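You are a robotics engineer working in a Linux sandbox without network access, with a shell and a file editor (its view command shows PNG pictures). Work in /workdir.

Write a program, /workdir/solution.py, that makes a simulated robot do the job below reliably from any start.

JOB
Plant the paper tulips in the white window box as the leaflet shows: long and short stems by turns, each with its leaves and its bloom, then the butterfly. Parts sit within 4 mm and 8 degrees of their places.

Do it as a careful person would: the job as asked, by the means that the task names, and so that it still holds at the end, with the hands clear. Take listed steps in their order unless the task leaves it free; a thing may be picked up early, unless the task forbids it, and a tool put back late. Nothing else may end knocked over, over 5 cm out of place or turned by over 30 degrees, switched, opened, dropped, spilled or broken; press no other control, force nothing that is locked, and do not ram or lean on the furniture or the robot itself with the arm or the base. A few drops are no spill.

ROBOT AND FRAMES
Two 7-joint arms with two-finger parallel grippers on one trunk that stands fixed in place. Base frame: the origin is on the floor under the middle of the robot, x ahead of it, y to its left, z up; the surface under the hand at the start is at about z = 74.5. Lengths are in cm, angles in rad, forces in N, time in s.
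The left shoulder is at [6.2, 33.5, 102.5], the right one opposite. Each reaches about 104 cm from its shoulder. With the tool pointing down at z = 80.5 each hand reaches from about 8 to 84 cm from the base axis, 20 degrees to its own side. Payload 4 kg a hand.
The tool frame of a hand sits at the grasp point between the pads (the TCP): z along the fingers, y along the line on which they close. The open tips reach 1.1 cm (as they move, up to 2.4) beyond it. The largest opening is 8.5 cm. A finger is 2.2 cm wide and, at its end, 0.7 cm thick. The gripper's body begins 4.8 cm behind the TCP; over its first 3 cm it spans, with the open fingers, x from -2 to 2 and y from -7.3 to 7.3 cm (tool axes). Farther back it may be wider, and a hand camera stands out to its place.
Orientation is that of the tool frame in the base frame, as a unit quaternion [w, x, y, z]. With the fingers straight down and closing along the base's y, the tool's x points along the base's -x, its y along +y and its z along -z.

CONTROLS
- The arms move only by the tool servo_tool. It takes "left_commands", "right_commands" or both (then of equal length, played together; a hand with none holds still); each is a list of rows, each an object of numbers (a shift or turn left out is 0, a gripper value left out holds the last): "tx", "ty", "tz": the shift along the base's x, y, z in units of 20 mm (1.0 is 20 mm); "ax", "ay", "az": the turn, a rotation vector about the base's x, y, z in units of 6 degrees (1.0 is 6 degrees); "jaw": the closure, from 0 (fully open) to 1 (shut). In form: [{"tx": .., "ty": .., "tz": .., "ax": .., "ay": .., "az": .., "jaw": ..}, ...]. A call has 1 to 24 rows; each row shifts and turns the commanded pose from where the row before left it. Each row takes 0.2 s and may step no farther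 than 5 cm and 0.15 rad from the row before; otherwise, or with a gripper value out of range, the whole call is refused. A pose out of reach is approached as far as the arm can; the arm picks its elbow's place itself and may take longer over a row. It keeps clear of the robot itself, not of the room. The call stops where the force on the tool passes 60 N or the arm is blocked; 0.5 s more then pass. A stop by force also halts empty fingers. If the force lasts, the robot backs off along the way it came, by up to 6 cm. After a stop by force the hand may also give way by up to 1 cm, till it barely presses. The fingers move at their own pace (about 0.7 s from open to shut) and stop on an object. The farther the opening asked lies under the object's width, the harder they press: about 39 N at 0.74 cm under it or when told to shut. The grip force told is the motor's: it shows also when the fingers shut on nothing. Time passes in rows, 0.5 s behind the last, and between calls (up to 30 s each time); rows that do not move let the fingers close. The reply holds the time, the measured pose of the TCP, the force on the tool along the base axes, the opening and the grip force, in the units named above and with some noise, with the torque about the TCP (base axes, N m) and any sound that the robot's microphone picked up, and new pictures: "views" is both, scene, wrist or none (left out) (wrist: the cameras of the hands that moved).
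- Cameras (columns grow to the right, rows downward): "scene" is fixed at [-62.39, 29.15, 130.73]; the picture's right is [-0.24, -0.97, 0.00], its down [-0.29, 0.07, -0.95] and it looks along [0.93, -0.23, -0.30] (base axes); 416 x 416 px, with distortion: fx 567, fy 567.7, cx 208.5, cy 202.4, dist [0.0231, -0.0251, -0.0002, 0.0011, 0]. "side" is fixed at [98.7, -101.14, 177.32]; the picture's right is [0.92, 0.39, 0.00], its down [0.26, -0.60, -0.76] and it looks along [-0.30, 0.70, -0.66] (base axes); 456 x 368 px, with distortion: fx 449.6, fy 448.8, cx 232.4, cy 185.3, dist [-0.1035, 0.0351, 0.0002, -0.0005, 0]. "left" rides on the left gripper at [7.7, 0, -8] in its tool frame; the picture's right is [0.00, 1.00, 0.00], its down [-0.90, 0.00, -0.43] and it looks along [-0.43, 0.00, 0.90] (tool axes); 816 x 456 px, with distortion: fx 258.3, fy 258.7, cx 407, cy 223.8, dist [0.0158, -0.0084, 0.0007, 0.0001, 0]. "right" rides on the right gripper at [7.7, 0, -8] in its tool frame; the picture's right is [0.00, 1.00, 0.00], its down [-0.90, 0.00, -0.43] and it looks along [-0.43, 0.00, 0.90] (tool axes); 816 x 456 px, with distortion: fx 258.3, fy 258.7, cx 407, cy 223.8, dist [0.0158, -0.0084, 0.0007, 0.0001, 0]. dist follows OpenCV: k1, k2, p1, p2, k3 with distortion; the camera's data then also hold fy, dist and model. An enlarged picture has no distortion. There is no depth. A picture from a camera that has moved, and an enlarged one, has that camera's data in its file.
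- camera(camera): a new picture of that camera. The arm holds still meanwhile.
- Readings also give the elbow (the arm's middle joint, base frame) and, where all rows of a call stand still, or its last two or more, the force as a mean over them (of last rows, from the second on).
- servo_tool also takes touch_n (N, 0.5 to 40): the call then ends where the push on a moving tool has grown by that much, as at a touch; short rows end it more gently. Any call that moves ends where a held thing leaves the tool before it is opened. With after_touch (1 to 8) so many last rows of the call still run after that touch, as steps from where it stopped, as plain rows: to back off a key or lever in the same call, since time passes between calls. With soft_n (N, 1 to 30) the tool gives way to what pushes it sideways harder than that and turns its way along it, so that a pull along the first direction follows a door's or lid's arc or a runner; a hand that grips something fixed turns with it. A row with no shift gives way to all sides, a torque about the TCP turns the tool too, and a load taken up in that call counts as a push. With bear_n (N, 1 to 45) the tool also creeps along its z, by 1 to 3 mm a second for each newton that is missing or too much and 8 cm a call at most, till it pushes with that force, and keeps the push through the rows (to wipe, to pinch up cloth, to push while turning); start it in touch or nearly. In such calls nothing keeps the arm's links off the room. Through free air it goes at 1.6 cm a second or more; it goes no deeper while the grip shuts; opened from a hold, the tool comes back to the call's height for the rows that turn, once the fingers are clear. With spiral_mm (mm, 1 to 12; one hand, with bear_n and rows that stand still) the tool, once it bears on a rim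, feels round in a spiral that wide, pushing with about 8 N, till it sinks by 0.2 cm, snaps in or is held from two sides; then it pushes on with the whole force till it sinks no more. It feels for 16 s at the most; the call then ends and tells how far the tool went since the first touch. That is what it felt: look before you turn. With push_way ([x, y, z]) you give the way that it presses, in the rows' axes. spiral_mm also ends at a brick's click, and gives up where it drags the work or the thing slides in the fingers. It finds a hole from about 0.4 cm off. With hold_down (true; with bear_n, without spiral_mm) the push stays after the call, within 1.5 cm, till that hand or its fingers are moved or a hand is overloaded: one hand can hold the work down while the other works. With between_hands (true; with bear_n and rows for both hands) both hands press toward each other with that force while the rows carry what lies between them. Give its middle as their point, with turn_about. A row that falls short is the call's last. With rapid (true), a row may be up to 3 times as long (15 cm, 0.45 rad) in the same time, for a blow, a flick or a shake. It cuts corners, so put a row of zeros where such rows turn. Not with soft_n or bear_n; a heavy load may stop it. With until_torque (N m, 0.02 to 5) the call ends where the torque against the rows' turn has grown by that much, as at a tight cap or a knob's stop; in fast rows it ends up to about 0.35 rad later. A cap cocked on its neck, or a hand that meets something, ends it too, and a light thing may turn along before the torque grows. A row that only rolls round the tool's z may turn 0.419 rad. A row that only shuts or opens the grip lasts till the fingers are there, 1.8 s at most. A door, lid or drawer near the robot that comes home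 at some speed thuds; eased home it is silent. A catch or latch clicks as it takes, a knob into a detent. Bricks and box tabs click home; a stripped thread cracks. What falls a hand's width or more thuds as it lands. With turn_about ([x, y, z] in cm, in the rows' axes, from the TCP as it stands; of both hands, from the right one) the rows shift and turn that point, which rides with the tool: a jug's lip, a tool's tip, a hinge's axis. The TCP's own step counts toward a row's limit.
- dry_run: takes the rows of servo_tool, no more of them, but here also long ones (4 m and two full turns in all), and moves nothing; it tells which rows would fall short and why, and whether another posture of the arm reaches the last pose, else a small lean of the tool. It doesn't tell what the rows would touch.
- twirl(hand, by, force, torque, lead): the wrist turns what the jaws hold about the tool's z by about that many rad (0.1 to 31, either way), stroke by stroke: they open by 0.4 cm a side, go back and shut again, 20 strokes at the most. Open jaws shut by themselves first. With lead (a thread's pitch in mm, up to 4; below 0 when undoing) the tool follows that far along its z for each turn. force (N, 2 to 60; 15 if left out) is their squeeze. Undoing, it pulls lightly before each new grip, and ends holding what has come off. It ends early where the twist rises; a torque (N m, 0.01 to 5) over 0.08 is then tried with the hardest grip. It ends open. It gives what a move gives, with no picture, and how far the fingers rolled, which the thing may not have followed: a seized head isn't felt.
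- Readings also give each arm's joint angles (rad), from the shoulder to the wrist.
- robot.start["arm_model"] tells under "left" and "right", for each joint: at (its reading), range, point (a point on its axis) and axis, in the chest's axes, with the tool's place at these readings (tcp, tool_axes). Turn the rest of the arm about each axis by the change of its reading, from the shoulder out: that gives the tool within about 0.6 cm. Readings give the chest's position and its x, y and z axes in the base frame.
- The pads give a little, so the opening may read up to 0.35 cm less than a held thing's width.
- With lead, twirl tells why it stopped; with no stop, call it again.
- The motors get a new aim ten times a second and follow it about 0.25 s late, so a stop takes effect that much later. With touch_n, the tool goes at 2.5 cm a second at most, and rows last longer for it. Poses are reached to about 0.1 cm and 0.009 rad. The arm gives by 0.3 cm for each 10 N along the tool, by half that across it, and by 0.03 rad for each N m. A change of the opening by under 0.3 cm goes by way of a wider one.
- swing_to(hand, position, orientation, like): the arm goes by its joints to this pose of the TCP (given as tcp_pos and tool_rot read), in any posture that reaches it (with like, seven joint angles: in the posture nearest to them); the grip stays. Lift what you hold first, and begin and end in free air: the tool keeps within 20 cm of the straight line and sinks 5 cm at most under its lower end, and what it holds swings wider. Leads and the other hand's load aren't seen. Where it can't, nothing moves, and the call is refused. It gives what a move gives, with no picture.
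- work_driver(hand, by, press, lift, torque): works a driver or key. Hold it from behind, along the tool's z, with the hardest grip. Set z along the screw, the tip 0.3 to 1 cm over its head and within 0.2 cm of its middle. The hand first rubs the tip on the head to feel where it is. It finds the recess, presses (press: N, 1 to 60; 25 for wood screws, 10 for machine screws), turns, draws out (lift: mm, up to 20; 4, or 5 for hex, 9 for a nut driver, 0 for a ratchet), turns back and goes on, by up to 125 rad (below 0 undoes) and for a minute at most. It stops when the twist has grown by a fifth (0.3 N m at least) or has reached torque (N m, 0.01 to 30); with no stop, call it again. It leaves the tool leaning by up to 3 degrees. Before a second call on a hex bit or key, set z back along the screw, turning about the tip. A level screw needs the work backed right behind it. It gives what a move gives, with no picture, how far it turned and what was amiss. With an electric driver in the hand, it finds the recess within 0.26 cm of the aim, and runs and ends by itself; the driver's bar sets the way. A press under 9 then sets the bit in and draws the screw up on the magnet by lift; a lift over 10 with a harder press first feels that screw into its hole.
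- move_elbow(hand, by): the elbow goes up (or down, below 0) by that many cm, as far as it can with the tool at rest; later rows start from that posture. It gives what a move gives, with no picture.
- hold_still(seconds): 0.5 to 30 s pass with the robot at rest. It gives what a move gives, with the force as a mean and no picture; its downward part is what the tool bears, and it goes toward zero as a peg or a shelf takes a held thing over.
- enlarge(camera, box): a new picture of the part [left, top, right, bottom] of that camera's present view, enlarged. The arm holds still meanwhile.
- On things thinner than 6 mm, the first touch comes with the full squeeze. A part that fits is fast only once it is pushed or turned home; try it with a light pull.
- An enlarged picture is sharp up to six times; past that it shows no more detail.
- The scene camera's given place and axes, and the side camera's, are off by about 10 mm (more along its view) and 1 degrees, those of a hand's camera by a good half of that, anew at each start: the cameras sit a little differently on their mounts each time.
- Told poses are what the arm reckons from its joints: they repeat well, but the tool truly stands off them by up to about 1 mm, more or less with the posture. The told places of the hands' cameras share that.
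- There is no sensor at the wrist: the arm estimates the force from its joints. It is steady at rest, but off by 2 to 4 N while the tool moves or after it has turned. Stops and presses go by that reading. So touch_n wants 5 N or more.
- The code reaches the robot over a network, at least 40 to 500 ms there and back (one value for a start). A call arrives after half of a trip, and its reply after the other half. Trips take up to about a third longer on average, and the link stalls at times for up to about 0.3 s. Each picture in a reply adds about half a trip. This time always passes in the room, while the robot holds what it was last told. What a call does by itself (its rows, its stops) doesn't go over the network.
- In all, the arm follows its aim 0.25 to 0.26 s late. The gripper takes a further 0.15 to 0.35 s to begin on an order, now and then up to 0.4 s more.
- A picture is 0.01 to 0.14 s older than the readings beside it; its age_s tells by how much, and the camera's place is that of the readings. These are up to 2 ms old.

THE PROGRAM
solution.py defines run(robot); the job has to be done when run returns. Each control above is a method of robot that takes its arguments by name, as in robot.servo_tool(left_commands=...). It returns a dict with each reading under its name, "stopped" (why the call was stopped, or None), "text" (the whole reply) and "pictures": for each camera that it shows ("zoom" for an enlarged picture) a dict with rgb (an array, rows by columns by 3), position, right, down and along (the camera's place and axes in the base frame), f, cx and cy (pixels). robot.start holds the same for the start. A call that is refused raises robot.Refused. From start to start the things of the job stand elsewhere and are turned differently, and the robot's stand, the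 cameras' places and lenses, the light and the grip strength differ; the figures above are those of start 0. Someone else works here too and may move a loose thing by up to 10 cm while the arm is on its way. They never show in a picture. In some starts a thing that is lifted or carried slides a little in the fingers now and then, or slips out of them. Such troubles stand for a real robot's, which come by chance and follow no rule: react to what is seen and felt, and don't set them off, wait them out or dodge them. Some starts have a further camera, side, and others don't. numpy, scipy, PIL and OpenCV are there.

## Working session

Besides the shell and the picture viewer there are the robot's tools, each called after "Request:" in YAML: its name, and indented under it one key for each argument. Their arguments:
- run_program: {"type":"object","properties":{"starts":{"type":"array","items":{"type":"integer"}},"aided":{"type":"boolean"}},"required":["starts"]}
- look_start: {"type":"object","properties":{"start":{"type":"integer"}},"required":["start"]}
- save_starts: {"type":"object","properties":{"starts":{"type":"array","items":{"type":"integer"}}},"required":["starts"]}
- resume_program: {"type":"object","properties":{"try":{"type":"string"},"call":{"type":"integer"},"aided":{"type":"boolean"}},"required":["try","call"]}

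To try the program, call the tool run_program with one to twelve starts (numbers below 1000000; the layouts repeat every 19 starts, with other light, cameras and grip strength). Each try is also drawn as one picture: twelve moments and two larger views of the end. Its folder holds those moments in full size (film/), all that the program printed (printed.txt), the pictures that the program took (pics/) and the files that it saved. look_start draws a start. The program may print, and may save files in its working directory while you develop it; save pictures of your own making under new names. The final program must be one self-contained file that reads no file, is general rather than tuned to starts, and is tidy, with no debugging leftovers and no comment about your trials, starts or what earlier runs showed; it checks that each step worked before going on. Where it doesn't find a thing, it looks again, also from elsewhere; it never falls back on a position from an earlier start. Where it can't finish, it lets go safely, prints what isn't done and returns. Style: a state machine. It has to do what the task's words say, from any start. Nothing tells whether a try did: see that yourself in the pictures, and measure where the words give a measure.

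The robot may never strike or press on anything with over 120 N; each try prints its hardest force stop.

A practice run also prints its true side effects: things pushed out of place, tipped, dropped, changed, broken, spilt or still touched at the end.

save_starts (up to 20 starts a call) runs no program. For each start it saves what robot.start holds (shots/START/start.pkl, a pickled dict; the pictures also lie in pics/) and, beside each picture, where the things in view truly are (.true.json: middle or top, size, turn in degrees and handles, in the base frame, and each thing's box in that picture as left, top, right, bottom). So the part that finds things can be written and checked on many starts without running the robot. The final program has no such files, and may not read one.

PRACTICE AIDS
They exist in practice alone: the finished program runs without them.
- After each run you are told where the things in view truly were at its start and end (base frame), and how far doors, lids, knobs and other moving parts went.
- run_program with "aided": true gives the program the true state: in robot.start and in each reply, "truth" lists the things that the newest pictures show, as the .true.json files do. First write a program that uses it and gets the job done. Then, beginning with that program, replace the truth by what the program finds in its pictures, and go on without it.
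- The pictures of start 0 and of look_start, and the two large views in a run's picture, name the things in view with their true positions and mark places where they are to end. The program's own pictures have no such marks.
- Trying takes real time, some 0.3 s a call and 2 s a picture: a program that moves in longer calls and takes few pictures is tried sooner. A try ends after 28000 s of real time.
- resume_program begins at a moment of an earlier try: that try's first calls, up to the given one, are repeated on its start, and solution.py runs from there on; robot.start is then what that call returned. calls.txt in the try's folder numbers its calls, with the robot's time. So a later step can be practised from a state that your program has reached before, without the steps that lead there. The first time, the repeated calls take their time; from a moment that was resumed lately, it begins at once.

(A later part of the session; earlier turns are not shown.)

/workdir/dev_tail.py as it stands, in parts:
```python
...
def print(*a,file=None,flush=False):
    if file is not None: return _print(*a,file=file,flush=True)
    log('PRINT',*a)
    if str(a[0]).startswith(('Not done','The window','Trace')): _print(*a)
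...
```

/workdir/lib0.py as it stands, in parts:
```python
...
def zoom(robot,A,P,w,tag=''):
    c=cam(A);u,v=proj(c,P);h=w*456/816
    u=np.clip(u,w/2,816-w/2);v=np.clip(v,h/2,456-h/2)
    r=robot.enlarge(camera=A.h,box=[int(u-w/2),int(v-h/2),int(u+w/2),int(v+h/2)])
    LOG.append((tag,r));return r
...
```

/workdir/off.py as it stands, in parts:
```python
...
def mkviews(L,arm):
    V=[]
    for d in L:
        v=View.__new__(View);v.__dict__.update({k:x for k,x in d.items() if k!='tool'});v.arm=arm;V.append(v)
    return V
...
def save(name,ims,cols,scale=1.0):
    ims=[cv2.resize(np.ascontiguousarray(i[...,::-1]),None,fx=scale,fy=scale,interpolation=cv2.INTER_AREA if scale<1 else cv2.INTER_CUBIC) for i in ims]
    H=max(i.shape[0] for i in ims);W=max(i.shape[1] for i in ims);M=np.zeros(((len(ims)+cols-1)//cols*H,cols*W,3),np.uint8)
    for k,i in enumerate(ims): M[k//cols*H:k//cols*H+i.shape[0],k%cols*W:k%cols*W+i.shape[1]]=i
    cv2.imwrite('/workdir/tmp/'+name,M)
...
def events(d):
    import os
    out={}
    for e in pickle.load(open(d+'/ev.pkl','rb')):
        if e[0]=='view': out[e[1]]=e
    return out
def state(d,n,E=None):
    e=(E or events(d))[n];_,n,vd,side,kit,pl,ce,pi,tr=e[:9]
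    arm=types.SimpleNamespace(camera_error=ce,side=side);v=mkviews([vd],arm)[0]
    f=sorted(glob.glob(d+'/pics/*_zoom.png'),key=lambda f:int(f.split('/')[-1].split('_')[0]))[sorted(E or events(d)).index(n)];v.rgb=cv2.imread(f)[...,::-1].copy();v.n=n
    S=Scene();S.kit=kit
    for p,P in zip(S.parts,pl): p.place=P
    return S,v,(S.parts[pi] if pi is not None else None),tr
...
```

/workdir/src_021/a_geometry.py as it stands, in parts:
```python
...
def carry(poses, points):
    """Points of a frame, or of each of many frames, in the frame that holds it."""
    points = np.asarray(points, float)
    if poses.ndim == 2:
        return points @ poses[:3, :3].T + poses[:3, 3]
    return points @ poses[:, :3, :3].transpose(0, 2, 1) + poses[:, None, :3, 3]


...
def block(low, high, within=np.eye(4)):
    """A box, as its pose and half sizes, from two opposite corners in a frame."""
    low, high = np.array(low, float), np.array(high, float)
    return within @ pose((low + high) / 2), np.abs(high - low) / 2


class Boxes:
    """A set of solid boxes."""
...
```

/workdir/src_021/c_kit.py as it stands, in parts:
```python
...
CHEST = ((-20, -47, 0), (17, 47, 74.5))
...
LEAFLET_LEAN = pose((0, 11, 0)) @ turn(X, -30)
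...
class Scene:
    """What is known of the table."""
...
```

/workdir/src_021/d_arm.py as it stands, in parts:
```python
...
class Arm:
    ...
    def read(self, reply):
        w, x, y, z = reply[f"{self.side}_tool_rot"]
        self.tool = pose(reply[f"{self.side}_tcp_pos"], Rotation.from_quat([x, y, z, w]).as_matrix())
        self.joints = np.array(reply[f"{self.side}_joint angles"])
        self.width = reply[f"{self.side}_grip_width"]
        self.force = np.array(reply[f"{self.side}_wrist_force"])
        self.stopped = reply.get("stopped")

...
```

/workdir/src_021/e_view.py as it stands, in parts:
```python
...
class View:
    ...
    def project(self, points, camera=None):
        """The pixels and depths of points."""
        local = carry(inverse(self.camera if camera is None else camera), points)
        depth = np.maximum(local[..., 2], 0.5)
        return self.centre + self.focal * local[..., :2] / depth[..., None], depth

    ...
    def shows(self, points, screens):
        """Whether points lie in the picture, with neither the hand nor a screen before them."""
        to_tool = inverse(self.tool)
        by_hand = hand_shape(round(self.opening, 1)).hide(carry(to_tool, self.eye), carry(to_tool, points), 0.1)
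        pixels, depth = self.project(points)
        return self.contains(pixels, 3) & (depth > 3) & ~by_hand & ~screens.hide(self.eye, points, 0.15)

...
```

Request:
run_program:
  starts: [43,44,45,46,47,48,49,50,51,52,53,54]

```text
start 43: the program ran to its end; ended at 906 s after 455 calls; force stops 0; side effects: none; picture: runs/023_start43/film.png
truly, at the start (base frame, cm): long paper stem middle [46.1, 7.2, 83.4], turned -45.0 degrees; paper leaf pair middle [79.3, -37.1, 78.9], turned 128.0 degrees; red paper tulip middle [64.5, -23.2, 77.9], turned -45.0 degrees; short paper stem middle [39.1, 0.2, 81.9], turned -45.0 degrees; paper leaf pair middle [73.0, -34.1, 78.9], turned -42.0 degrees; yellow paper tulip middle [43.1, -6.9, 77.9], turned -82.0 degrees; long paper stem middle [49.7, 10.8, 83.4], turned -45.0 degrees; paper leaf pair middle [90.2, -31.3, 78.9], turned 166.0 degrees; pink paper tulip middle [65.8, -32.7, 77.9], turned 24.0 degrees; short paper stem middle [42.6, 3.7, 81.9], turned -45.0 degrees; paper leaf pair middle [102.5, -19.5, 78.9], turned 82.0 degrees; purple paper tulip middle [57.0, -12.2, 77.9], turned 0.0 degrees; long paper stem middle [53.2, 14.3, 83.4], turned -45.0 degrees; paper leaf pair middle [70.9, -19.9, 78.9], turned -134.0 degrees; orange paper tulip middle [55.4, -22.3, 77.9], turned 149.0 degrees; blue butterfly pick middle [42.7, 11.1, 75.9], turned -50.0 degrees
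truly, at the end (base frame, cm): long paper stem middle [60.6, 2.0, 84.4], turned -44.0 degrees; paper leaf pair middle [64.5, -2.0, 83.4], turned 135.0 degrees; red paper tulip middle [60.6, 1.9, 92.9], turned -45.0 degrees; short paper stem middle [72.3, -9.7, 82.9], turned -56.0 degrees; paper leaf pair middle [60.6, 1.9, 83.4], turned -45.0 degrees; yellow paper tulip middle [64.5, -2.0, 89.9], turned -45.0 degrees; long paper stem middle [68.4, -5.9, 84.4], turned -45.0 degrees; paper leaf pair middle [76.2, -13.7, 83.4], turned 137.0 degrees; pink paper tulip middle [68.4, -5.9, 92.9], turned -45.0 degrees; short paper stem middle [64.5, -2.0, 82.9], turned -50.0 degrees; paper leaf pair middle [72.3, -9.7, 83.4], turned 133.0 degrees; purple paper tulip middle [72.3, -9.8, 89.9], turned -45.0 degrees; long paper stem middle [76.2, -13.7, 84.4], turned -52.0 degrees; paper leaf pair middle [68.4, -5.9, 83.4], turned -45.0 degrees; orange paper tulip middle [76.2, -13.6, 92.9], turned 135.0 degrees; blue butterfly pick middle [79.9, -18.0, 82.3], turned -44.0 degrees
The window box is planted.

start 44: the program ran to its end; ended at 933 s after 446 calls; force stops 0; side effects: none; picture: runs/023_start44/film.png
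truly, at the start (base frame, cm): long paper stem middle [46.1, 7.2, 83.4], turned -45.0 degrees; paper leaf pair middle [73.4, -41.0, 78.9], turned 55.0 degrees; red paper tulip middle [68.0, -23.5, 77.9], turned -87.0 degrees; short paper stem middle [39.1, 0.2, 81.9], turned -45.0 degrees; paper leaf pair middle [88.1, -37.9, 78.9], turned 26.0 degrees; yellow paper tulip middle [46.5, -8.1, 77.9], turned 110.0 degrees; long paper stem middle [49.7, 10.8, 83.4], turned -45.0 degrees; paper leaf pair middle [75.4, -28.9, 78.9], turned 164.0 degrees; pink paper tulip middle [70.0, -33.7, 77.9], turned -63.0 degrees; short paper stem middle [42.6, 3.7, 81.9], turned -45.0 degrees; paper leaf pair middle [82.6, -47.4, 78.0], turned -38.0 degrees; purple paper tulip middle [56.0, -6.9, 77.9], turned -27.0 degrees; long paper stem middle [53.2, 14.3, 83.4], turned -45.0 degrees; paper leaf pair middle [63.5, -14.4, 78.9], turned 21.0 degrees; orange paper tulip middle [56.5, -23.3, 77.9], turned 156.0 degrees; blue butterfly pick middle [42.9, 11.6, 75.9], turned 125.0 degrees
truly, at the end (base frame, cm): long paper stem middle [60.6, 1.9, 84.4], turned -48.0 degrees; paper leaf pair middle [72.3, -9.8, 83.4], turned 135.0 degrees; red paper tulip middle [60.6, 1.9, 92.9], turned -135.0 degrees; short paper stem middle [72.3, -9.7, 82.9], turned -51.0 degrees; paper leaf pair middle [76.2, -13.6, 83.4], turned 135.0 degrees; yellow paper tulip middle [64.5, -2.0, 89.9], turned 135.0 degrees; long paper stem middle [68.4, -5.8, 84.4], turned -44.0 degrees; paper leaf pair middle [68.4, -5.8, 83.4], turned 135.0 degrees; pink paper tulip middle [68.4, -5.8, 92.9], turned -45.0 degrees; short paper stem middle [64.5, -2.0, 82.9], turned -56.0 degrees; paper leaf pair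 middle [60.6, 2.0, 83.4], turned -45.0 degrees; purple paper tulip middle [72.3, -9.7, 89.9], turned -45.0 degrees; long paper stem middle [76.2, -13.6, 84.4], turned -43.0 degrees; paper leaf pair middle [64.5, -1.9, 83.4], turned -45.0 degrees; orange paper tulip middle [76.2, -13.6, 92.9], turned 135.0 degrees; blue butterfly pick middle [79.8, -18.0, 82.3], turned -45.0 degrees
The window box is planted.

start 45: the program ran to its end; ended at 1078 s after 478 calls; force stops 0; side effects: none; picture: runs/023_start45/film.png
truly, at the start (base frame, cm): long paper stem middle [49.7, -3.4, 83.4], turned -45.0 degrees; paper leaf pair middle [81.4, -54.8, 78.9], turned 153.0 degrees; red paper tulip middle [60.2, -35.5, 77.9], turned -38.0 degrees; short paper stem middle [42.6, -10.4, 81.9], turned -45.0 degrees; paper leaf pair middle [89.0, -46.7, 78.9], turned 31.0 degrees; yellow paper tulip middle [49.3, -13.5, 77.9], turned -131.0 degrees; long paper stem middle [53.2, 0.2, 83.4], turned -45.0 degrees; paper leaf pair middle [76.0, -47.2, 78.9], turned 25.0 degrees; pink paper tulip middle [76.7, -33.5, 77.9], turned -51.0 degrees; short paper stem middle [46.1, -6.9, 81.9], turned -45.0 degrees; paper leaf pair middle [102.0, -27.2, 78.9], turned -130.0 degrees; purple paper tulip middle [58.2, -17.3, 77.9], turned 151.0 degrees; long paper stem middle [56.7, 3.7, 83.4], turned -45.0 degrees; paper leaf pair middle [105.9, -36.1, 78.9], turned -60.0 degrees; orange paper tulip middle [63.1, -28.8, 77.9], turned -45.0 degrees; blue butterfly pick middle [49.1, 7.1, 75.5], turned -69.0 degrees
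truly, at the end (base frame, cm): long paper stem middle [71.9, -16.4, 84.4], turned -38.0 degrees; paper leaf pair middle [71.9, -16.4, 83.4], turned 131.0 degrees; red paper tulip middle [64.2, -8.7, 92.9], turned -135.0 degrees; short paper stem middle [68.0, -12.6, 82.9], turned -54.0 degrees; paper leaf pair middle [64.1, -8.6, 83.4], turned 135.0 degrees; yellow paper tulip middle [68.1, -12.5, 89.9], turned -135.0 degrees; long paper stem middle [79.8, -24.2, 84.4], turned -56.0 degrees; paper leaf pair middle [68.0, -12.5, 83.4], turned 135.0 degrees; pink paper tulip middle [71.9, -16.4, 92.9], turned -135.0 degrees; short paper stem middle [75.8, -20.3, 82.9], turned -53.0 degrees; paper leaf pair middle [79.7, -24.2, 83.4], turned -45.0 degrees; purple paper tulip middle [75.8, -20.3, 89.9], turned 135.0 degrees; long paper stem middle [64.2, -8.7, 84.4], turned -45.0 degrees; paper leaf pair middle [75.8, -20.3, 83.4], turned -43.0 degrees; orange paper tulip middle [79.8, -24.2, 92.9], turned -45.0 degrees; blue butterfly pick middle [83.4, -28.6, 82.3], turned -45.0 degrees
the orange bloom did not go home
The window box is planted.

start 46: the program ran to its end; ended at 1308 s after 526 calls; force stops 0; side effects: none; picture: runs/023_start46/film.png
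truly, at the start (base frame, cm): long paper stem middle [46.1, -6.9, 83.4], turned -45.0 degrees; paper leaf pair middle [73.3, -49.1, 78.9], turned 68.0 degrees; red paper tulip middle [66.8, -36.2, 77.9], turned -168.0 degrees; short paper stem middle [39.1, -14.0, 81.9], turned -45.0 degrees; paper leaf pair middle [82.1, -24.1, 78.9], turned -137.0 degrees; yellow paper tulip middle [42.6, -19.4, 77.9], turned 161.0 degrees; long paper stem middle [49.7, -3.4, 83.4], turned -45.0 degrees; paper leaf pair middle [93.4, -46.0, 78.9], turned -26.0 degrees; pink paper tulip middle [72.5, -39.9, 77.9], turned 48.0 degrees; short paper stem middle [42.6, -10.4, 81.9], turned -45.0 degrees; paper leaf pair middle [86.3, -64.5, 74.5], turned 138.0 degrees; purple paper tulip middle [52.7, -32.4, 77.9], turned -46.0 degrees; long paper stem middle [53.2, 0.2, 83.4], turned -45.0 degrees; paper leaf pair middle [104.2, -32.5, 78.9], turned -91.0 degrees; orange paper tulip middle [62.2, -28.6, 77.9], turned 3.0 degrees; blue butterfly pick middle [47.5, -28.6, 75.7], turned 144.0 degrees
truly, at the end (base frame, cm): long paper stem middle [68.4, -20.0, 84.4], turned -47.0 degrees; paper leaf pair middle [60.7, -12.2, 83.4], turned 136.0 degrees; red paper tulip middle [60.6, -12.2, 92.9], turned 135.0 degrees; short paper stem middle [64.5, -16.1, 82.9], turned -53.0 degrees; paper leaf pair middle [72.3, -23.9, 83.4], turned -44.0 degrees; yellow paper tulip middle [64.5, -16.1, 89.9], turned 135.0 degrees; long paper stem middle [60.6, -12.2, 84.4], turned -55.0 degrees; paper leaf pair middle [68.4, -20.0, 83.4], turned -45.0 degrees; pink paper tulip middle [68.5, -20.0, 92.9], turned -44.0 degrees; short paper stem middle [72.3, -23.9, 82.9], turned -50.0 degrees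; paper leaf pair middle [76.1, -27.8, 83.4], turned -43.0 degrees; purple paper tulip middle [72.3, -23.9, 89.9], turned -45.0 degrees; long paper stem middle [76.2, -27.7, 84.4], turned -44.0 degrees; paper leaf pair middle [64.5, -16.1, 83.4], turned -44.0 degrees; orange paper tulip middle [76.2, -27.7, 92.9], turned -45.0 degrees; blue butterfly pick middle [79.8, -32.1, 82.3], turned -45.0 degrees
The window box is planted.

start 47: the program ran to its end; ended at 1096 s after 468 calls; force stops 0; side effects: none; picture: runs/023_start47/film.png
truly, at the start (base frame, cm): long paper stem middle [46.1, 0.2, 83.4], turned -45.0 degrees; paper leaf pair middle [74.5, -44.5, 78.9], turned 141.0 degrees; red paper tulip middle [61.8, -34.8, 77.9], turned -77.0 degrees; short paper stem middle [39.1, -6.9, 81.9], turned -45.0 degrees; paper leaf pair middle [93.4, -50.5, 74.5], turned 133.0 degrees; yellow paper tulip middle [51.2, -7.9, 77.9], turned -10.0 degrees; long paper stem middle [49.7, 3.7, 83.4], turned -45.0 degrees; paper leaf pair middle [83.4, -34.6, 78.9], turned -141.0 degrees; pink paper tulip middle [78.4, -36.7, 77.9], turned -141.0 degrees; short paper stem middle [42.6, -3.4, 81.9], turned -45.0 degrees; paper leaf pair middle [94.6, -38.3, 78.9], turned -129.0 degrees; purple paper tulip middle [51.3, -21.6, 77.9], turned 148.0 degrees; long paper stem middle [53.2, 7.2, 83.4], turned -45.0 degrees; paper leaf pair middle [102.1, -31.7, 78.9], turned 92.0 degrees; orange paper tulip middle [64.9, -26.7, 77.9], turned 122.0 degrees; blue butterfly pick middle [54.3, 18.5, 75.6], turned 153.0 degrees
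truly, at the end (base frame, cm): long paper stem middle [60.7, -5.1, 84.4], turned -44.0 degrees; paper leaf pair middle [60.7, -5.1, 83.4], turned 135.0 degrees; red paper tulip middle [60.6, -5.1, 92.9], turned -45.0 degrees; short paper stem middle [64.5, -9.0, 82.9], turned -44.0 degrees; paper leaf pair middle [76.2, -20.7, 83.4], turned -45.0 degrees; yellow paper tulip middle [64.5, -9.0, 89.9], turned -45.0 degrees; long paper stem middle [68.4, -12.9, 84.4], turned -44.0 degrees; paper leaf pair middle [72.2, -16.8, 83.4], turned -45.0 degrees; pink paper tulip middle [68.4, -12.9, 92.9], turned -135.0 degrees; short paper stem middle [72.3, -16.8, 82.9], turned -46.0 degrees; paper leaf pair middle [68.4, -13.0, 83.4], turned -45.0 degrees; purple paper tulip middle [72.3, -16.8, 89.9], turned 135.0 degrees; long paper stem middle [76.2, -20.7, 84.4], turned -41.0 degrees; paper leaf pair middle [64.5, -9.1, 83.4], turned 135.0 degrees; orange paper tulip middle [76.2, -20.7, 92.9], turned 135.0 degrees; blue butterfly pick middle [79.9, -25.1, 82.3], turned -45.0 degrees
The window box is planted.

start 48: the program ran to its end; ended at 1188 s after 531 calls; force stops 0; side effects: none; picture: runs/023_start48/film.png
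truly, at the start (base frame, cm): long paper stem middle [37.7, 12.5, 83.4], turned -90.0 degrees; paper leaf pair middle [41.6, -56.6, 74.5], turned -87.0 degrees; red paper tulip middle [36.0, -25.5, 77.9], turned -66.0 degrees; short paper stem middle [27.7, 12.5, 81.9], turned -90.0 degrees; paper leaf pair middle [31.9, -39.5, 78.9], turned 93.0 degrees; yellow paper tulip middle [36.1, 1.2, 77.9], turned 153.0 degrees; long paper stem middle [42.7, 12.5, 83.4], turned -90.0 degrees; paper leaf pair middle [23.1, -19.8, 78.9], turned -14.0 degrees; pink paper tulip middle [26.4, -33.1, 77.9], turned 133.0 degrees; short paper stem middle [32.7, 12.5, 81.9], turned -90.0 degrees; paper leaf pair middle [26.6, -46.8, 78.9], turned 127.0 degrees; purple paper tulip middle [35.8, -6.3, 77.9], turned 130.0 degrees; long paper stem middle [47.8, 12.5, 83.4], turned -90.0 degrees; paper leaf pair middle [57.5, -41.3, 78.9], turned 150.0 degrees; orange paper tulip middle [35.9, -14.0, 77.9], turned -18.0 degrees; blue butterfly pick middle [40.9, 5.5, 75.9], turned -87.0 degrees
truly, at the end (base frame, cm): long paper stem middle [44.2, -23.5, 84.4], turned -90.0 degrees; paper leaf pair middle [44.2, -23.5, 83.4], turned -90.0 degrees; red paper tulip middle [44.3, -1.5, 92.9], turned -91.0 degrees; short paper stem middle [44.3, -18.0, 82.9], turned -92.0 degrees; paper leaf pair middle [44.2, -1.6, 83.4], turned -90.0 degrees; yellow paper tulip middle [44.3, -7.1, 89.9], turned 179.0 degrees; long paper stem middle [44.2, -12.5, 84.4], turned -85.0 degrees; paper leaf pair middle [44.2, -12.5, 83.4], turned -90.0 degrees; pink paper tulip middle [44.2, -12.5, 92.9], turned 90.0 degrees; short paper stem middle [44.2, -7.0, 82.9], turned -81.0 degrees; paper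 leaf pair middle [44.2, -7.1, 83.4], turned -91.0 degrees; purple paper tulip middle [44.2, -18.0, 89.9], turned -1.0 degrees; long paper stem middle [44.2, -1.5, 84.4], turned -95.0 degrees; paper leaf pair middle [44.2, -18.0, 83.4], turned -89.0 degrees; orange paper tulip middle [44.3, -23.5, 92.9], turned -90.0 degrees; blue butterfly pick middle [43.7, -29.2, 82.3], turned -90.0 degrees
grasp: the fingers did not close on the leaf pair
The window box is planted.

start 49: the program ran to its end; ended at 881 s after 440 calls; force stops 0; side effects: none; picture: runs/023_start49/film.png
truly, at the start (base frame, cm): long paper stem middle [37.7, 12.5, 83.4], turned -90.0 degrees; paper leaf pair middle [22.6, -36.4, 78.9], turned -37.0 degrees; red paper tulip middle [34.6, -23.5, 77.9], turned -50.0 degrees; short paper stem middle [27.7, 12.5, 81.9], turned -90.0 degrees; paper leaf pair middle [41.6, -37.9, 78.9], turned 54.0 degrees; yellow paper tulip middle [26.1, 3.6, 77.9], turned -6.0 degrees; long paper stem middle [42.7, 12.5, 83.4], turned -90.0 degrees; paper leaf pair middle [39.5, -46.3, 78.9], turned -143.0 degrees; pink paper tulip middle [30.4, -33.6, 77.9], turned 120.0 degrees; short paper stem middle [32.7, 12.5, 81.9], turned -90.0 degrees; paper leaf pair middle [61.5, -44.8, 78.9], turned -130.0 degrees; purple paper tulip middle [29.3, -8.0, 77.9], turned -90.0 degrees; long paper stem middle [47.7, 12.5, 83.4], turned -90.0 degrees; paper leaf pair middle [51.0, -43.9, 78.9], turned 23.0 degrees; orange paper tulip middle [29.3, -15.0, 77.9], turned -90.0 degrees; blue butterfly pick middle [35.8, -11.3, 75.9], turned 156.0 degrees
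truly, at the end (base frame, cm): long paper stem middle [44.2, -23.4, 84.4], turned -91.0 degrees; paper leaf pair middle [44.2, -17.9, 83.4], turned -90.0 degrees; red paper tulip middle [44.2, -1.5, 92.9], turned 0.0 degrees; short paper stem middle [44.3, -18.0, 82.9], turned -101.0 degrees; paper leaf pair middle [44.2, -7.0, 83.4], turned 91.0 degrees; yellow paper tulip middle [44.3, -6.9, 89.9], turned 0.0 degrees; long paper stem middle [44.2, -1.5, 84.4], turned -91.0 degrees; paper leaf pair middle [44.3, -12.5, 83.4], turned -90.0 degrees; pink paper tulip middle [44.2, -12.5, 92.9], turned 90.0 degrees; short paper stem middle [44.3, -6.9, 82.9], turned -83.0 degrees; paper leaf pair middle [44.2, -23.5, 83.4], turned -90.0 degrees; purple paper tulip middle [44.3, -18.0, 89.9], turned -90.0 degrees; long paper stem middle [44.2, -12.5, 84.4], turned -93.0 degrees; paper leaf pair middle [44.3, -1.5, 83.4], turned 91.0 degrees; orange paper tulip middle [44.2, -23.4, 92.9], turned -90.0 degrees; blue butterfly pick middle [43.7, -29.1, 82.3], turned -91.0 degrees
The window box is planted.

start 50: the program ran to its end; ended at 963 s after 511 calls; force stops 0; side effects: none; picture: runs/023_start50/film.png
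truly, at the start (base frame, cm): long paper stem middle [46.1, 21.4, 83.4], turned -45.0 degrees; paper leaf pair middle [75.4, -27.5, 78.9], turned -106.0 degrees; red paper tulip middle [64.5, -9.0, 77.9], turned -45.0 degrees; short paper stem middle [39.1, 14.3, 81.9], turned -45.0 degrees; paper leaf pair middle [86.8, -25.6, 78.9], turned -131.0 degrees; yellow paper tulip middle [44.4, 3.8, 77.9], turned -3.0 degrees; long paper stem middle [49.7, 24.9, 83.4], turned -45.0 degrees; paper leaf pair middle [89.2, -19.2, 78.9], turned -134.0 degrees; pink paper tulip middle [72.3, -15.0, 77.9], turned -46.0 degrees; short paper stem middle [42.6, 17.9, 81.9], turned -45.0 degrees; paper leaf pair middle [100.3, 3.0, 78.9], turned 130.0 degrees; purple paper tulip middle [52.8, -3.0, 77.9], turned 109.0 degrees; long paper stem middle [53.2, 28.5, 83.4], turned -45.0 degrees; paper leaf pair middle [99.9, -6.7, 78.9], turned 167.0 degrees; orange paper tulip middle [59.6, -4.1, 77.9], turned -45.0 degrees; blue butterfly pick middle [53.0, 10.5, 75.9], turned -125.0 degrees
truly, at the end (base frame, cm): long paper stem middle [68.4, 8.3, 84.4], turned -55.0 degrees; paper leaf pair middle [60.6, 16.1, 83.4], turned -45.0 degrees; red paper tulip middle [60.6, 16.1, 92.9], turned -45.0 degrees; short paper stem middle [72.3, 4.4, 82.9], turned -77.0 degrees; paper leaf pair middle [64.5, 12.2, 83.4], turned -45.0 degrees; yellow paper tulip middle [64.5, 12.2, 89.9], turned -46.0 degrees; long paper stem middle [60.6, 16.1, 84.4], turned -43.0 degrees; paper leaf pair middle [68.4, 8.3, 83.4], turned -45.0 degrees; pink paper tulip middle [68.4, 8.4, 92.9], turned 44.0 degrees; short paper stem middle [64.5, 12.2, 82.9], turned -51.0 degrees; paper leaf pair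 middle [76.1, 0.6, 83.4], turned 135.0 degrees; purple paper tulip middle [72.3, 4.5, 89.9], turned 135.0 degrees; long paper stem middle [76.2, 0.6, 84.4], turned -56.0 degrees; paper leaf pair middle [72.3, 4.4, 83.4], turned 135.0 degrees; orange paper tulip middle [76.2, 0.5, 92.9], turned -45.0 degrees; blue butterfly pick middle [79.8, -3.9, 82.3], turned -45.0 degrees
bring: stopped on the way (stopped in row 8 (right hand): the held thing left the tool; the commanded pose is now the measured one)
The window box is planted.

start 51: the program ran to its end; ended at 1747 s after 661 calls; force stops 0; side effects: none; picture: runs/023_start51/film.png
truly, at the start (base frame, cm): long paper stem middle [46.1, 0.2, 83.4], turned -45.0 degrees; paper leaf pair middle [79.8, -50.6, 78.9], turned 48.0 degrees; red paper tulip middle [64.9, -22.1, 77.9], turned 97.0 degrees; short paper stem middle [39.1, -6.9, 81.9], turned -45.0 degrees; paper leaf pair middle [91.9, -51.6, 74.5], turned -44.0 degrees; yellow paper tulip middle [48.4, -19.9, 77.9], turned -38.0 degrees; long paper stem middle [49.6, 4.1, 83.4], turned -44.0 degrees; paper leaf pair middle [90.6, -40.4, 78.9], turned -143.0 degrees; pink paper tulip middle [71.3, -37.2, 77.9], turned -8.0 degrees; short paper stem middle [42.6, -3.4, 81.9], turned -45.0 degrees; paper leaf pair middle [75.1, -9.2, 78.9], turned -139.0 degrees; purple paper tulip middle [58.3, -16.4, 77.9], turned -90.0 degrees; long paper stem middle [53.3, 7.6, 83.4], turned -46.0 degrees; paper leaf pair middle [103.4, -24.2, 78.9], turned 29.0 degrees; orange paper tulip middle [59.6, -25.3, 77.9], turned -45.0 degrees; blue butterfly pick middle [51.2, 5.6, 78.1], turned -149.0 degrees
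truly, at the end (base frame, cm): long paper stem middle [60.6, -5.1, 84.4], turned -49.0 degrees; paper leaf pair middle [60.6, -5.1, 83.4], turned 135.0 degrees; red paper tulip middle [60.6, -5.2, 92.9], turned 45.0 degrees; short paper stem middle [64.5, -9.0, 82.9], turned -48.0 degrees; paper leaf pair middle [76.2, -20.7, 83.4], turned 135.0 degrees; yellow paper tulip middle [64.5, -9.0, 89.9], turned -46.0 degrees; long paper stem middle [76.2, -20.7, 84.4], turned -50.0 degrees; paper leaf pair middle [64.5, -9.1, 83.4], turned -45.0 degrees; pink paper tulip middle [68.4, -12.9, 92.9], turned -45.0 degrees; short paper stem middle [72.3, -16.8, 82.9], turned -51.0 degrees; paper leaf pair middle [68.4, -12.9, 83.4], turned -45.0 degrees; purple paper tulip middle [72.3, -16.8, 89.9], turned -135.0 degrees; long paper stem middle [68.4, -12.9, 84.4], turned -48.0 degrees; paper leaf pair middle [72.2, -16.8, 83.4], turned -45.0 degrees; orange paper tulip middle [76.3, -20.6, 92.9], turned -45.0 degrees; blue butterfly pick middle [79.9, -25.1, 82.3], turned -45.0 degrees
The window box is planted.

start 52: the program ran to its end; ended at 1285 s after 595 calls; force stops 0; side effects: none; picture: runs/023_start52/film.png
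truly, at the start (base frame, cm): long paper stem middle [37.7, 12.5, 83.4], turned -90.0 degrees; paper leaf pair middle [24.1, -15.4, 78.9], turned 78.0 degrees; red paper tulip middle [24.4, -23.0, 77.9], turned -171.0 degrees; short paper stem middle [27.7, 12.5, 81.9], turned -90.0 degrees; paper leaf pair middle [37.7, -48.9, 78.9], turned 84.0 degrees; yellow paper tulip middle [24.6, 7.8, 77.9], turned 102.0 degrees; long paper stem middle [42.7, 12.5, 83.4], turned -90.0 degrees; paper leaf pair middle [39.7, -38.6, 78.9], turned -78.0 degrees; pink paper tulip middle [35.7, -27.4, 77.9], turned 124.0 degrees; short paper stem middle [32.7, 12.5, 81.9], turned -90.0 degrees; paper leaf pair middle [47.7, -49.0, 78.9], turned 162.0 degrees; purple paper tulip middle [26.2, -2.9, 77.9], turned -143.0 degrees; long paper stem middle [47.7, 12.5, 83.4], turned -90.0 degrees; paper leaf pair middle [57.6, -42.7, 78.9], turned -125.0 degrees; orange paper tulip middle [34.8, -11.1, 77.9], turned -168.0 degrees; blue butterfly pick middle [33.7, -4.5, 75.9], turned 69.0 degrees
truly, at the end (base frame, cm): long paper stem middle [44.3, -23.5, 84.4], turned -91.0 degrees; paper leaf pair middle [44.2, -12.5, 83.4], turned 88.0 degrees; red paper tulip middle [44.2, -1.5, 92.9], turned -180.0 degrees; short paper stem middle [44.2, -18.0, 82.9], turned -96.0 degrees; paper leaf pair middle [44.2, -1.5, 83.4], turned 88.0 degrees; yellow paper tulip middle [44.3, -7.0, 89.9], turned 90.0 degrees; long paper stem middle [44.3, -12.5, 84.4], turned -90.0 degrees; paper leaf pair middle [44.3, -6.9, 83.4], turned -92.0 degrees; pink paper tulip middle [44.3, -12.5, 92.9], turned 180.0 degrees; short paper stem middle [44.3, -7.0, 82.9], turned -86.0 degrees; paper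 leaf pair middle [44.2, -23.5, 83.4], turned 94.0 degrees; purple paper tulip middle [44.2, -18.0, 89.9], turned -180.0 degrees; long paper stem middle [44.2, -1.5, 84.4], turned -80.0 degrees; paper leaf pair middle [44.3, -18.0, 83.4], turned -90.0 degrees; orange paper tulip middle [44.3, -23.5, 92.9], turned 180.0 degrees; blue butterfly pick middle [43.7, -29.2, 82.3], turned -90.0 degrees
The window box is planted.

start 53: the program ran to its end; ended at 1157 s after 530 calls; force stops 0; side effects: none; picture: runs/023_start53/film.png
truly, at the start (base frame, cm): long paper stem middle [42.6, 17.9, 83.4], turned -45.0 degrees; paper leaf pair middle [64.7, -15.8, 78.9], turned -127.0 degrees; red paper tulip middle [56.4, -12.2, 77.9], turned -72.0 degrees; short paper stem middle [35.5, 10.8, 81.9], turned -45.0 degrees; paper leaf pair middle [78.9, -18.0, 78.9], turned -163.0 degrees; yellow paper tulip middle [43.0, 5.7, 77.9], turned 45.0 degrees; long paper stem middle [46.1, 21.4, 83.4], turned -45.0 degrees; paper leaf pair middle [74.4, 5.9, 78.9], turned 53.0 degrees; pink paper tulip middle [68.9, -11.2, 77.9], turned 125.0 degrees; short paper stem middle [39.1, 14.3, 81.9], turned -45.0 degrees; paper leaf pair middle [70.0, -20.6, 78.9], turned 138.0 degrees; purple paper tulip middle [49.3, -9.4, 77.9], turned -23.0 degrees; long paper stem middle [49.7, 24.9, 83.4], turned -45.0 degrees; paper leaf pair middle [88.4, -11.7, 78.9], turned 119.0 degrees; orange paper tulip middle [59.8, -5.6, 77.9], turned -105.0 degrees; blue butterfly pick middle [40.5, 24.1, 75.9], turned 126.0 degrees
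truly, at the end (base frame, cm): long paper stem middle [64.9, 4.7, 84.4], turned -42.0 degrees; paper leaf pair middle [68.8, 0.9, 83.4], turned -44.0 degrees; red paper tulip middle [57.1, 12.6, 92.9], turned -45.0 degrees; short paper stem middle [61.0, 8.7, 82.9], turned -52.0 degrees; paper leaf pair middle [72.7, -3.0, 83.4], turned -44.0 degrees; yellow paper tulip middle [61.1, 8.6, 89.9], turned 45.0 degrees; long paper stem middle [57.1, 12.5, 84.4], turned -45.0 degrees; paper leaf pair middle [64.9, 4.8, 83.4], turned -45.0 degrees; pink paper tulip middle [64.9, 4.7, 92.9], turned 44.0 degrees; short paper stem middle [68.8, 0.9, 82.9], turned -44.0 degrees; paper leaf pair middle [57.1, 12.5, 83.4], turned 135.0 degrees; purple paper tulip middle [68.8, 0.9, 89.9], turned -45.0 degrees; long paper stem middle [72.6, -3.0, 84.4], turned -48.0 degrees; paper leaf pair middle [61.0, 8.7, 83.4], turned 136.0 degrees; orange paper tulip middle [72.7, -2.9, 92.9], turned -135.0 degrees; blue butterfly pick middle [76.3, -7.4, 82.3], turned -45.0 degrees
bring: stopped on the way (stopped in row 4 (right hand): the held thing left the tool; the commanded pose is now the measured one)
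the butterfly did not go home
The window box is planted.

start 54: the program ran to its end; ended at 1129 s after 487 calls; force stops 0; side effects: none; picture: runs/023_start54/film.png
truly, at the start (base frame, cm): long paper stem middle [46.1, 0.2, 83.4], turned -45.0 degrees; paper leaf pair middle [91.1, -43.5, 78.9], turned -67.0 degrees; red paper tulip middle [58.8, -29.4, 77.9], turned 114.0 degrees; short paper stem middle [39.1, -6.9, 81.9], turned -45.0 degrees; paper leaf pair middle [84.4, -37.4, 78.9], turned 120.0 degrees; yellow paper tulip middle [49.4, -9.3, 77.9], turned -21.0 degrees; long paper stem middle [49.7, 3.7, 83.4], turned -45.0 degrees; paper leaf pair middle [104.5, -24.0, 78.9], turned -150.0 degrees; pink paper tulip middle [62.6, -35.1, 77.9], turned 23.0 degrees; short paper stem middle [42.6, -3.4, 81.9], turned -45.0 degrees; paper leaf pair middle [102.7, -31.0, 78.9], turned -146.0 degrees; purple paper tulip middle [55.6, -13.6, 77.9], turned 57.0 degrees; long paper stem middle [53.2, 7.2, 83.4], turned -45.0 degrees; paper leaf pair middle [66.5, -24.0, 78.9], turned 70.0 degrees; orange paper tulip middle [61.5, -18.4, 77.9], turned -135.0 degrees; blue butterfly pick middle [34.5, -1.7, 75.7], turned -54.0 degrees
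truly, at the end (base frame, cm): long paper stem middle [60.7, -5.2, 84.4], turned -55.0 degrees; paper leaf pair middle [60.6, -5.2, 83.4], turned -44.0 degrees; red paper tulip middle [60.7, -5.2, 92.9], turned 135.0 degrees; short paper stem middle [72.3, -16.8, 82.9], turned -52.0 degrees; paper leaf pair middle [64.5, -9.0, 83.4], turned 135.0 degrees; yellow paper tulip middle [64.6, -9.0, 89.9], turned -45.0 degrees; long paper stem middle [76.2, -20.7, 84.4], turned -50.0 degrees; paper leaf pair middle [76.1, -20.7, 83.4], turned -45.0 degrees; pink paper tulip middle [68.4, -13.0, 92.9], turned 44.0 degrees; short paper stem middle [64.6, -9.0, 82.9], turned -44.0 degrees; paper leaf pair middle [72.2, -16.9, 83.4], turned -45.0 degrees; purple paper tulip middle [72.3, -16.8, 89.9], turned 45.0 degrees; long paper stem middle [68.4, -12.9, 84.4], turned -42.0 degrees; paper leaf pair middle [68.4, -13.0, 83.4], turned 135.0 degrees; orange paper tulip middle [76.2, -20.7, 92.9], turned 134.0 degrees; blue butterfly pick middle [79.8, -25.1, 82.3], turned -45.0 degrees
the butterfly did not go home
The window box is planted.
```

View /workdir/runs/023_start53/film.png

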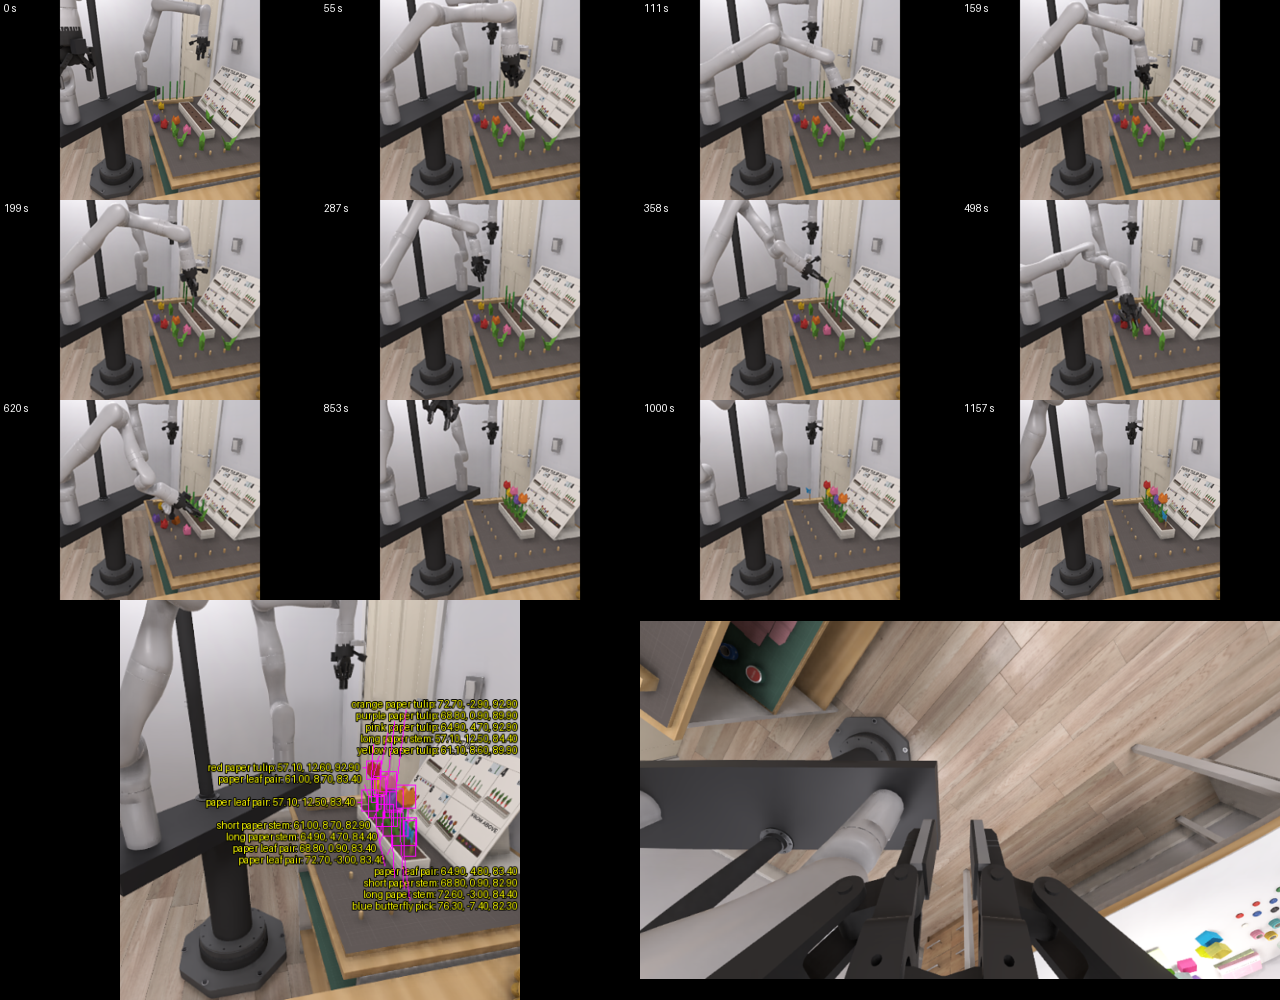

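```bash
cd /workdir; ls runs/023_start53 runs/023_start53/film; head -5 runs/023_start53/calls.txt | cut -c1-250; cat runs/023_start53/printed.txt; awk 'length($0)>130 {print FILENAME": "FNR": "length($0)}' src/*
```

```text
runs/023_start53:
calls.txt
film
film.png
pics
printed.txt
solution.py

runs/023_start53/film:
00_0s.png
01_55s.png
02_111s.png
03_159s.png
04_199s.png
05_287s.png
06_358s.png
07_498s.png
08_620s.png
09_853s.png
10_1000s.png
11_1157s.png
1 0.9 s servo_tool
2 2.2 s servo_tool
3 4.6 s servo_tool
4 11.4 s swing_to
5 12.4 s servo_tool
bring: stopped on the way (stopped in row 4 (right hand): the held thing left the tool; the commanded pose is now the measured one)
the butterfly did not go home
The window box is planted.
src/c_kit.py: 263: 132
src/d_arm.py: 216: 133
src/g_fit.py: 351: 134
src/h_plan.py: 75: 131
src/h_plan.py: 89: 139
src/h_plan.py: 104: 141
src/h_plan.py: 357: 136
src/i_watch.py: 135: 131
src/j_job.py: 337: 135
```

```bash
cd /workdir && ls runs/023_start53/pics/*zoom.png | sort -t/ -k4 -n | tail -9; ls tmp | grep -i "leaf\|flet\|panel\|rect" | head; python - <<'EOF'
import glob,cv2,numpy as np
F=sorted(glob.glob('/workdir/runs/023_start53/pics/*zoom.png'),key=lambda f:int(f.split('/')[-1].split('_')[0]))[-6:]
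I=[cv2.imread(f) for f in F];print([i.shape for i in I])
cv2.imwrite('/workdir/tmp/a.png',np.vstack([np.hstack(I[k:k+2]) for k in (0,2,4)]))
EOF
```

```text
runs/023_start53/pics/537_zoom.png
runs/023_start53/pics/541_zoom.png
runs/023_start53/pics/548_zoom.png
runs/023_start53/pics/555_zoom.png
runs/023_start53/pics/557_zoom.png
runs/023_start53/pics/562_zoom.png
runs/023_start53/pics/567_zoom.png
runs/023_start53/pics/572_zoom.png
runs/023_start53/pics/577_zoom.png
[(453, 816, 3), (453, 816, 3), (453, 816, 3), (453, 816, 3), (453, 816, 3), (453, 816, 3)]
```

View /workdir/tmp/a.png

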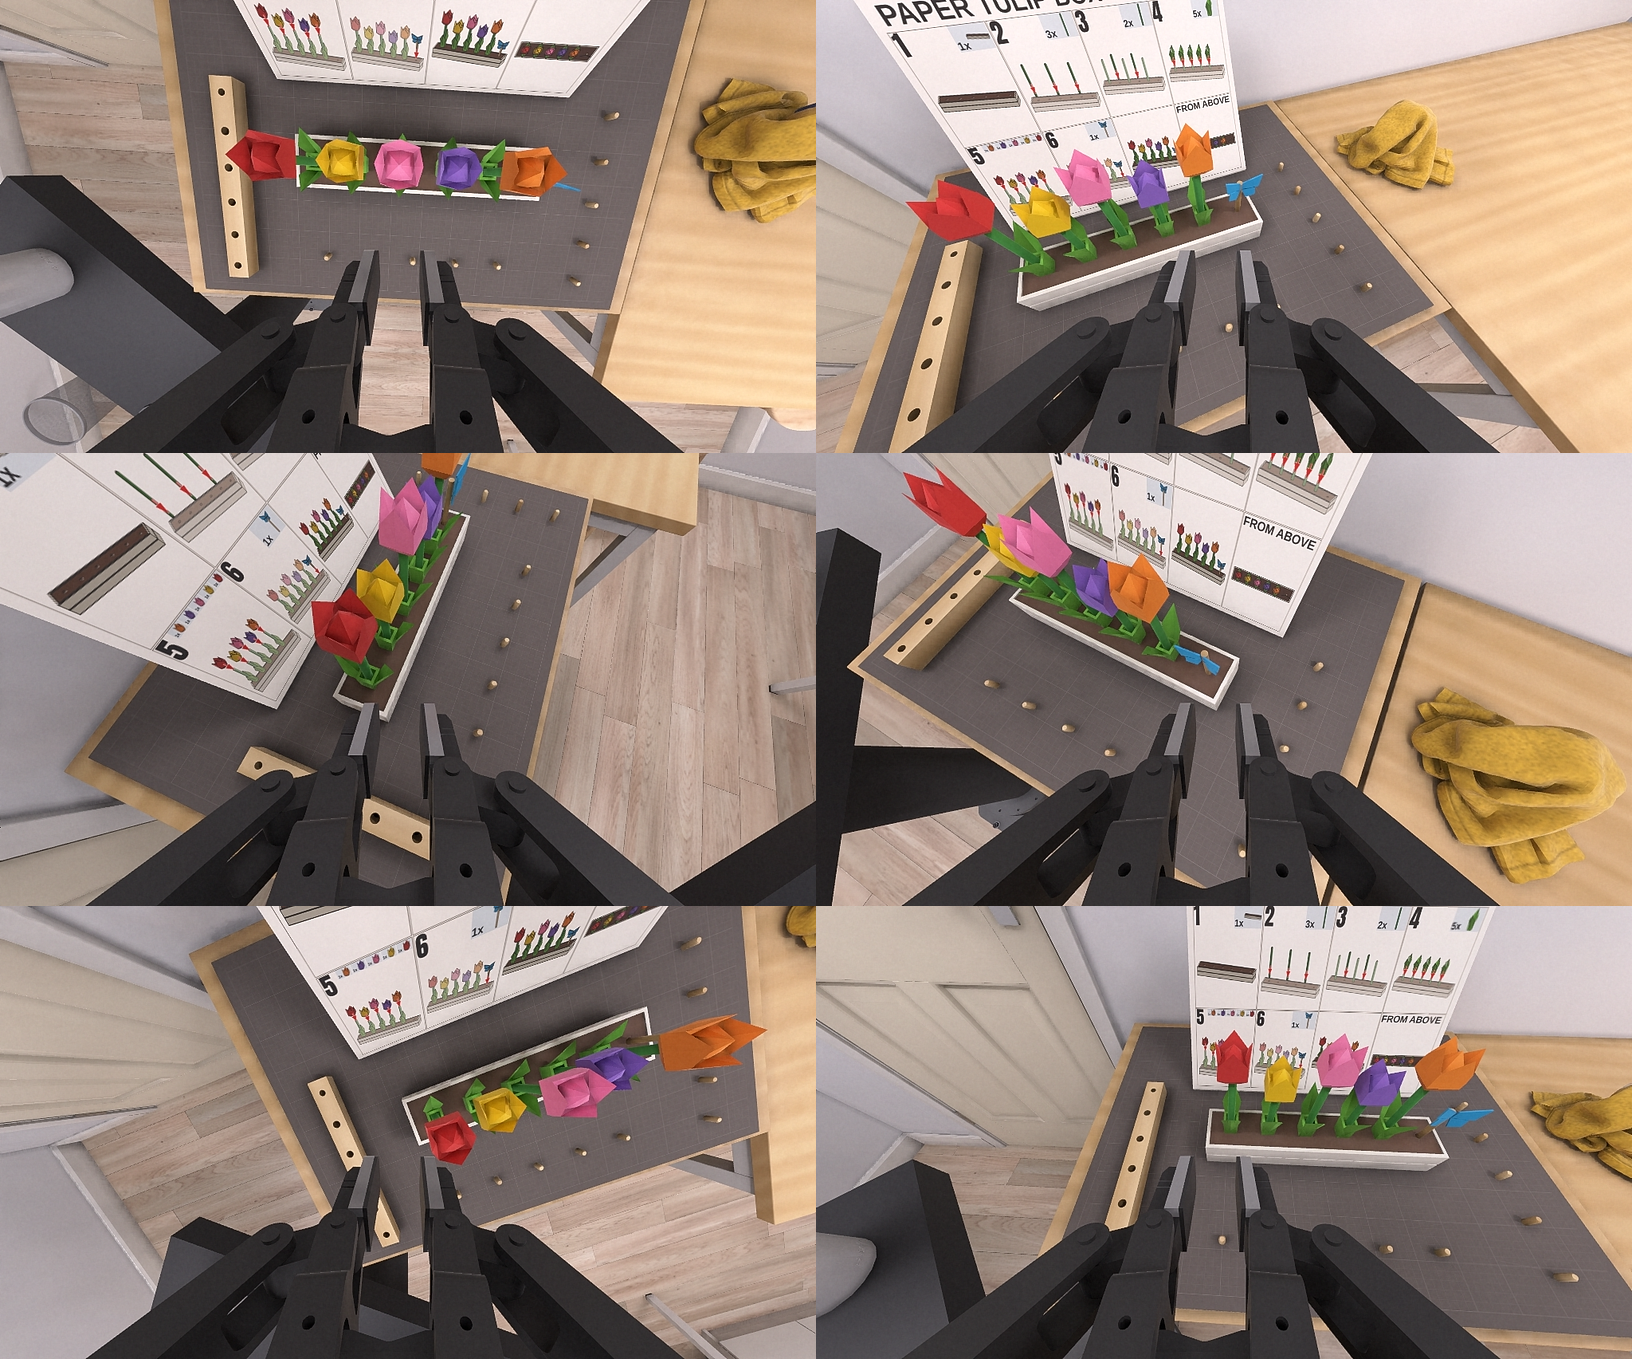

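```bash
cd /workdir && cat > t70.py <<'EOF'
exec(open('off.py').read())
best=[]
for d in ('runs/020_start41','runs/019_start23','runs/019_start27','runs/019_start31'):
    E=events(d)
    for n,e in E.items():
        if e[4] is None: continue
        arm=types.SimpleNamespace(camera_error=e[6],side=e[3]);v=mkviews([e[2]],arm)[0]
        for k,x in enumerate((8,18.5,29)):
            P=carry(e[4]@LEAFLET_LEAN,[(x-5.5,0,1),(x+5.5,0,1),(x+5.5,0,12),(x-5.5,0,12)])
            S=Scene();S.kit=e[4]
            if v.shows(P,Boxes([block(*CHEST)])).all():
                best.append((k,cv2.contourArea(v.project(P)[0].astype(np.float32)),d,n))
ims=[]
for k,x in enumerate((8,18.5,29)):
    for b in sorted([b for b in best if b[0]==k],key=lambda b:-b[1])[:3]:
        S,v,_,_=state(b[2],b[3]);P=carry(S.kit@LEAFLET_LEAN,[(x-5.5,0,1),(x+5.5,0,1),(x+5.5,0,12),(x-5.5,0,12)])
        H=cv2.getPerspectiveTransform(v.project(P)[0].astype(np.float32),np.float32([(0,440),(440,440),(440,0),(0,0)]))
        ims.append(cv2.warpPerspective(v.rgb,H,(440,440),flags=cv2.INTER_CUBIC))
save('a.png',ims,3)
EOF
python t70.py; ls -d runs/00*; ls tmp | head -80 | tr '\n' ' '
```

```text
runs/002_start9
runs/003_start9
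runs/004_start9
runs/005_start9
runs/006_start9
runs/007_start9
runs/008_start0
runs/008_start9
runs/009_start9
a.png a.txt all.txt b.png b1.txt b2.txt cal.py cal2.py cal9.npy col.pkl ctl.py found0.pkl found1.pkl found13.pkl found16.pkl found17.pkl found2.pkl found3.pkl found7.pkl found8.pkl found9.pkl k.py k0.txt k1.txt k2.txt m.py m2.py moves.pkl nw0.pkl nw0d108.pkl nw0d123.pkl nw0d23.pkl nw0d49.pkl nw0d94.pkl nw0t.pkl nw1.pkl nw10.pkl nw10d103.pkl nw10d106.pkl nw10d109.pkl nw10d16.pkl nw10d31.pkl nw10d40.pkl nw10d76.pkl nw11.pkl nw11d110.pkl nw11d115.pkl nw11d12.pkl nw11d19.pkl nw11d87.pkl nw12.pkl nw12d41.pkl nw12d44.pkl nw12d5.pkl nw12d70.pkl nw12d75.pkl nw12d84.pkl nw12d90.pkl nw13.pkl nw13d104.pkl nw13d4.pkl nw13d78.pkl nw13d8.pkl nw13d82.pkl nw13d85.pkl nw13d91.pkl nw14.pkl nw14d10.pkl nw14d100.pkl nw14d17.pkl nw14d22.pkl nw14d50.pkl nw14d53.pkl nw14d59.pkl nw14d67.pkl nw14d83.pkl nw15.pkl nw15d2.pkl nw15d3.pkl nw15d73.pkl 
```

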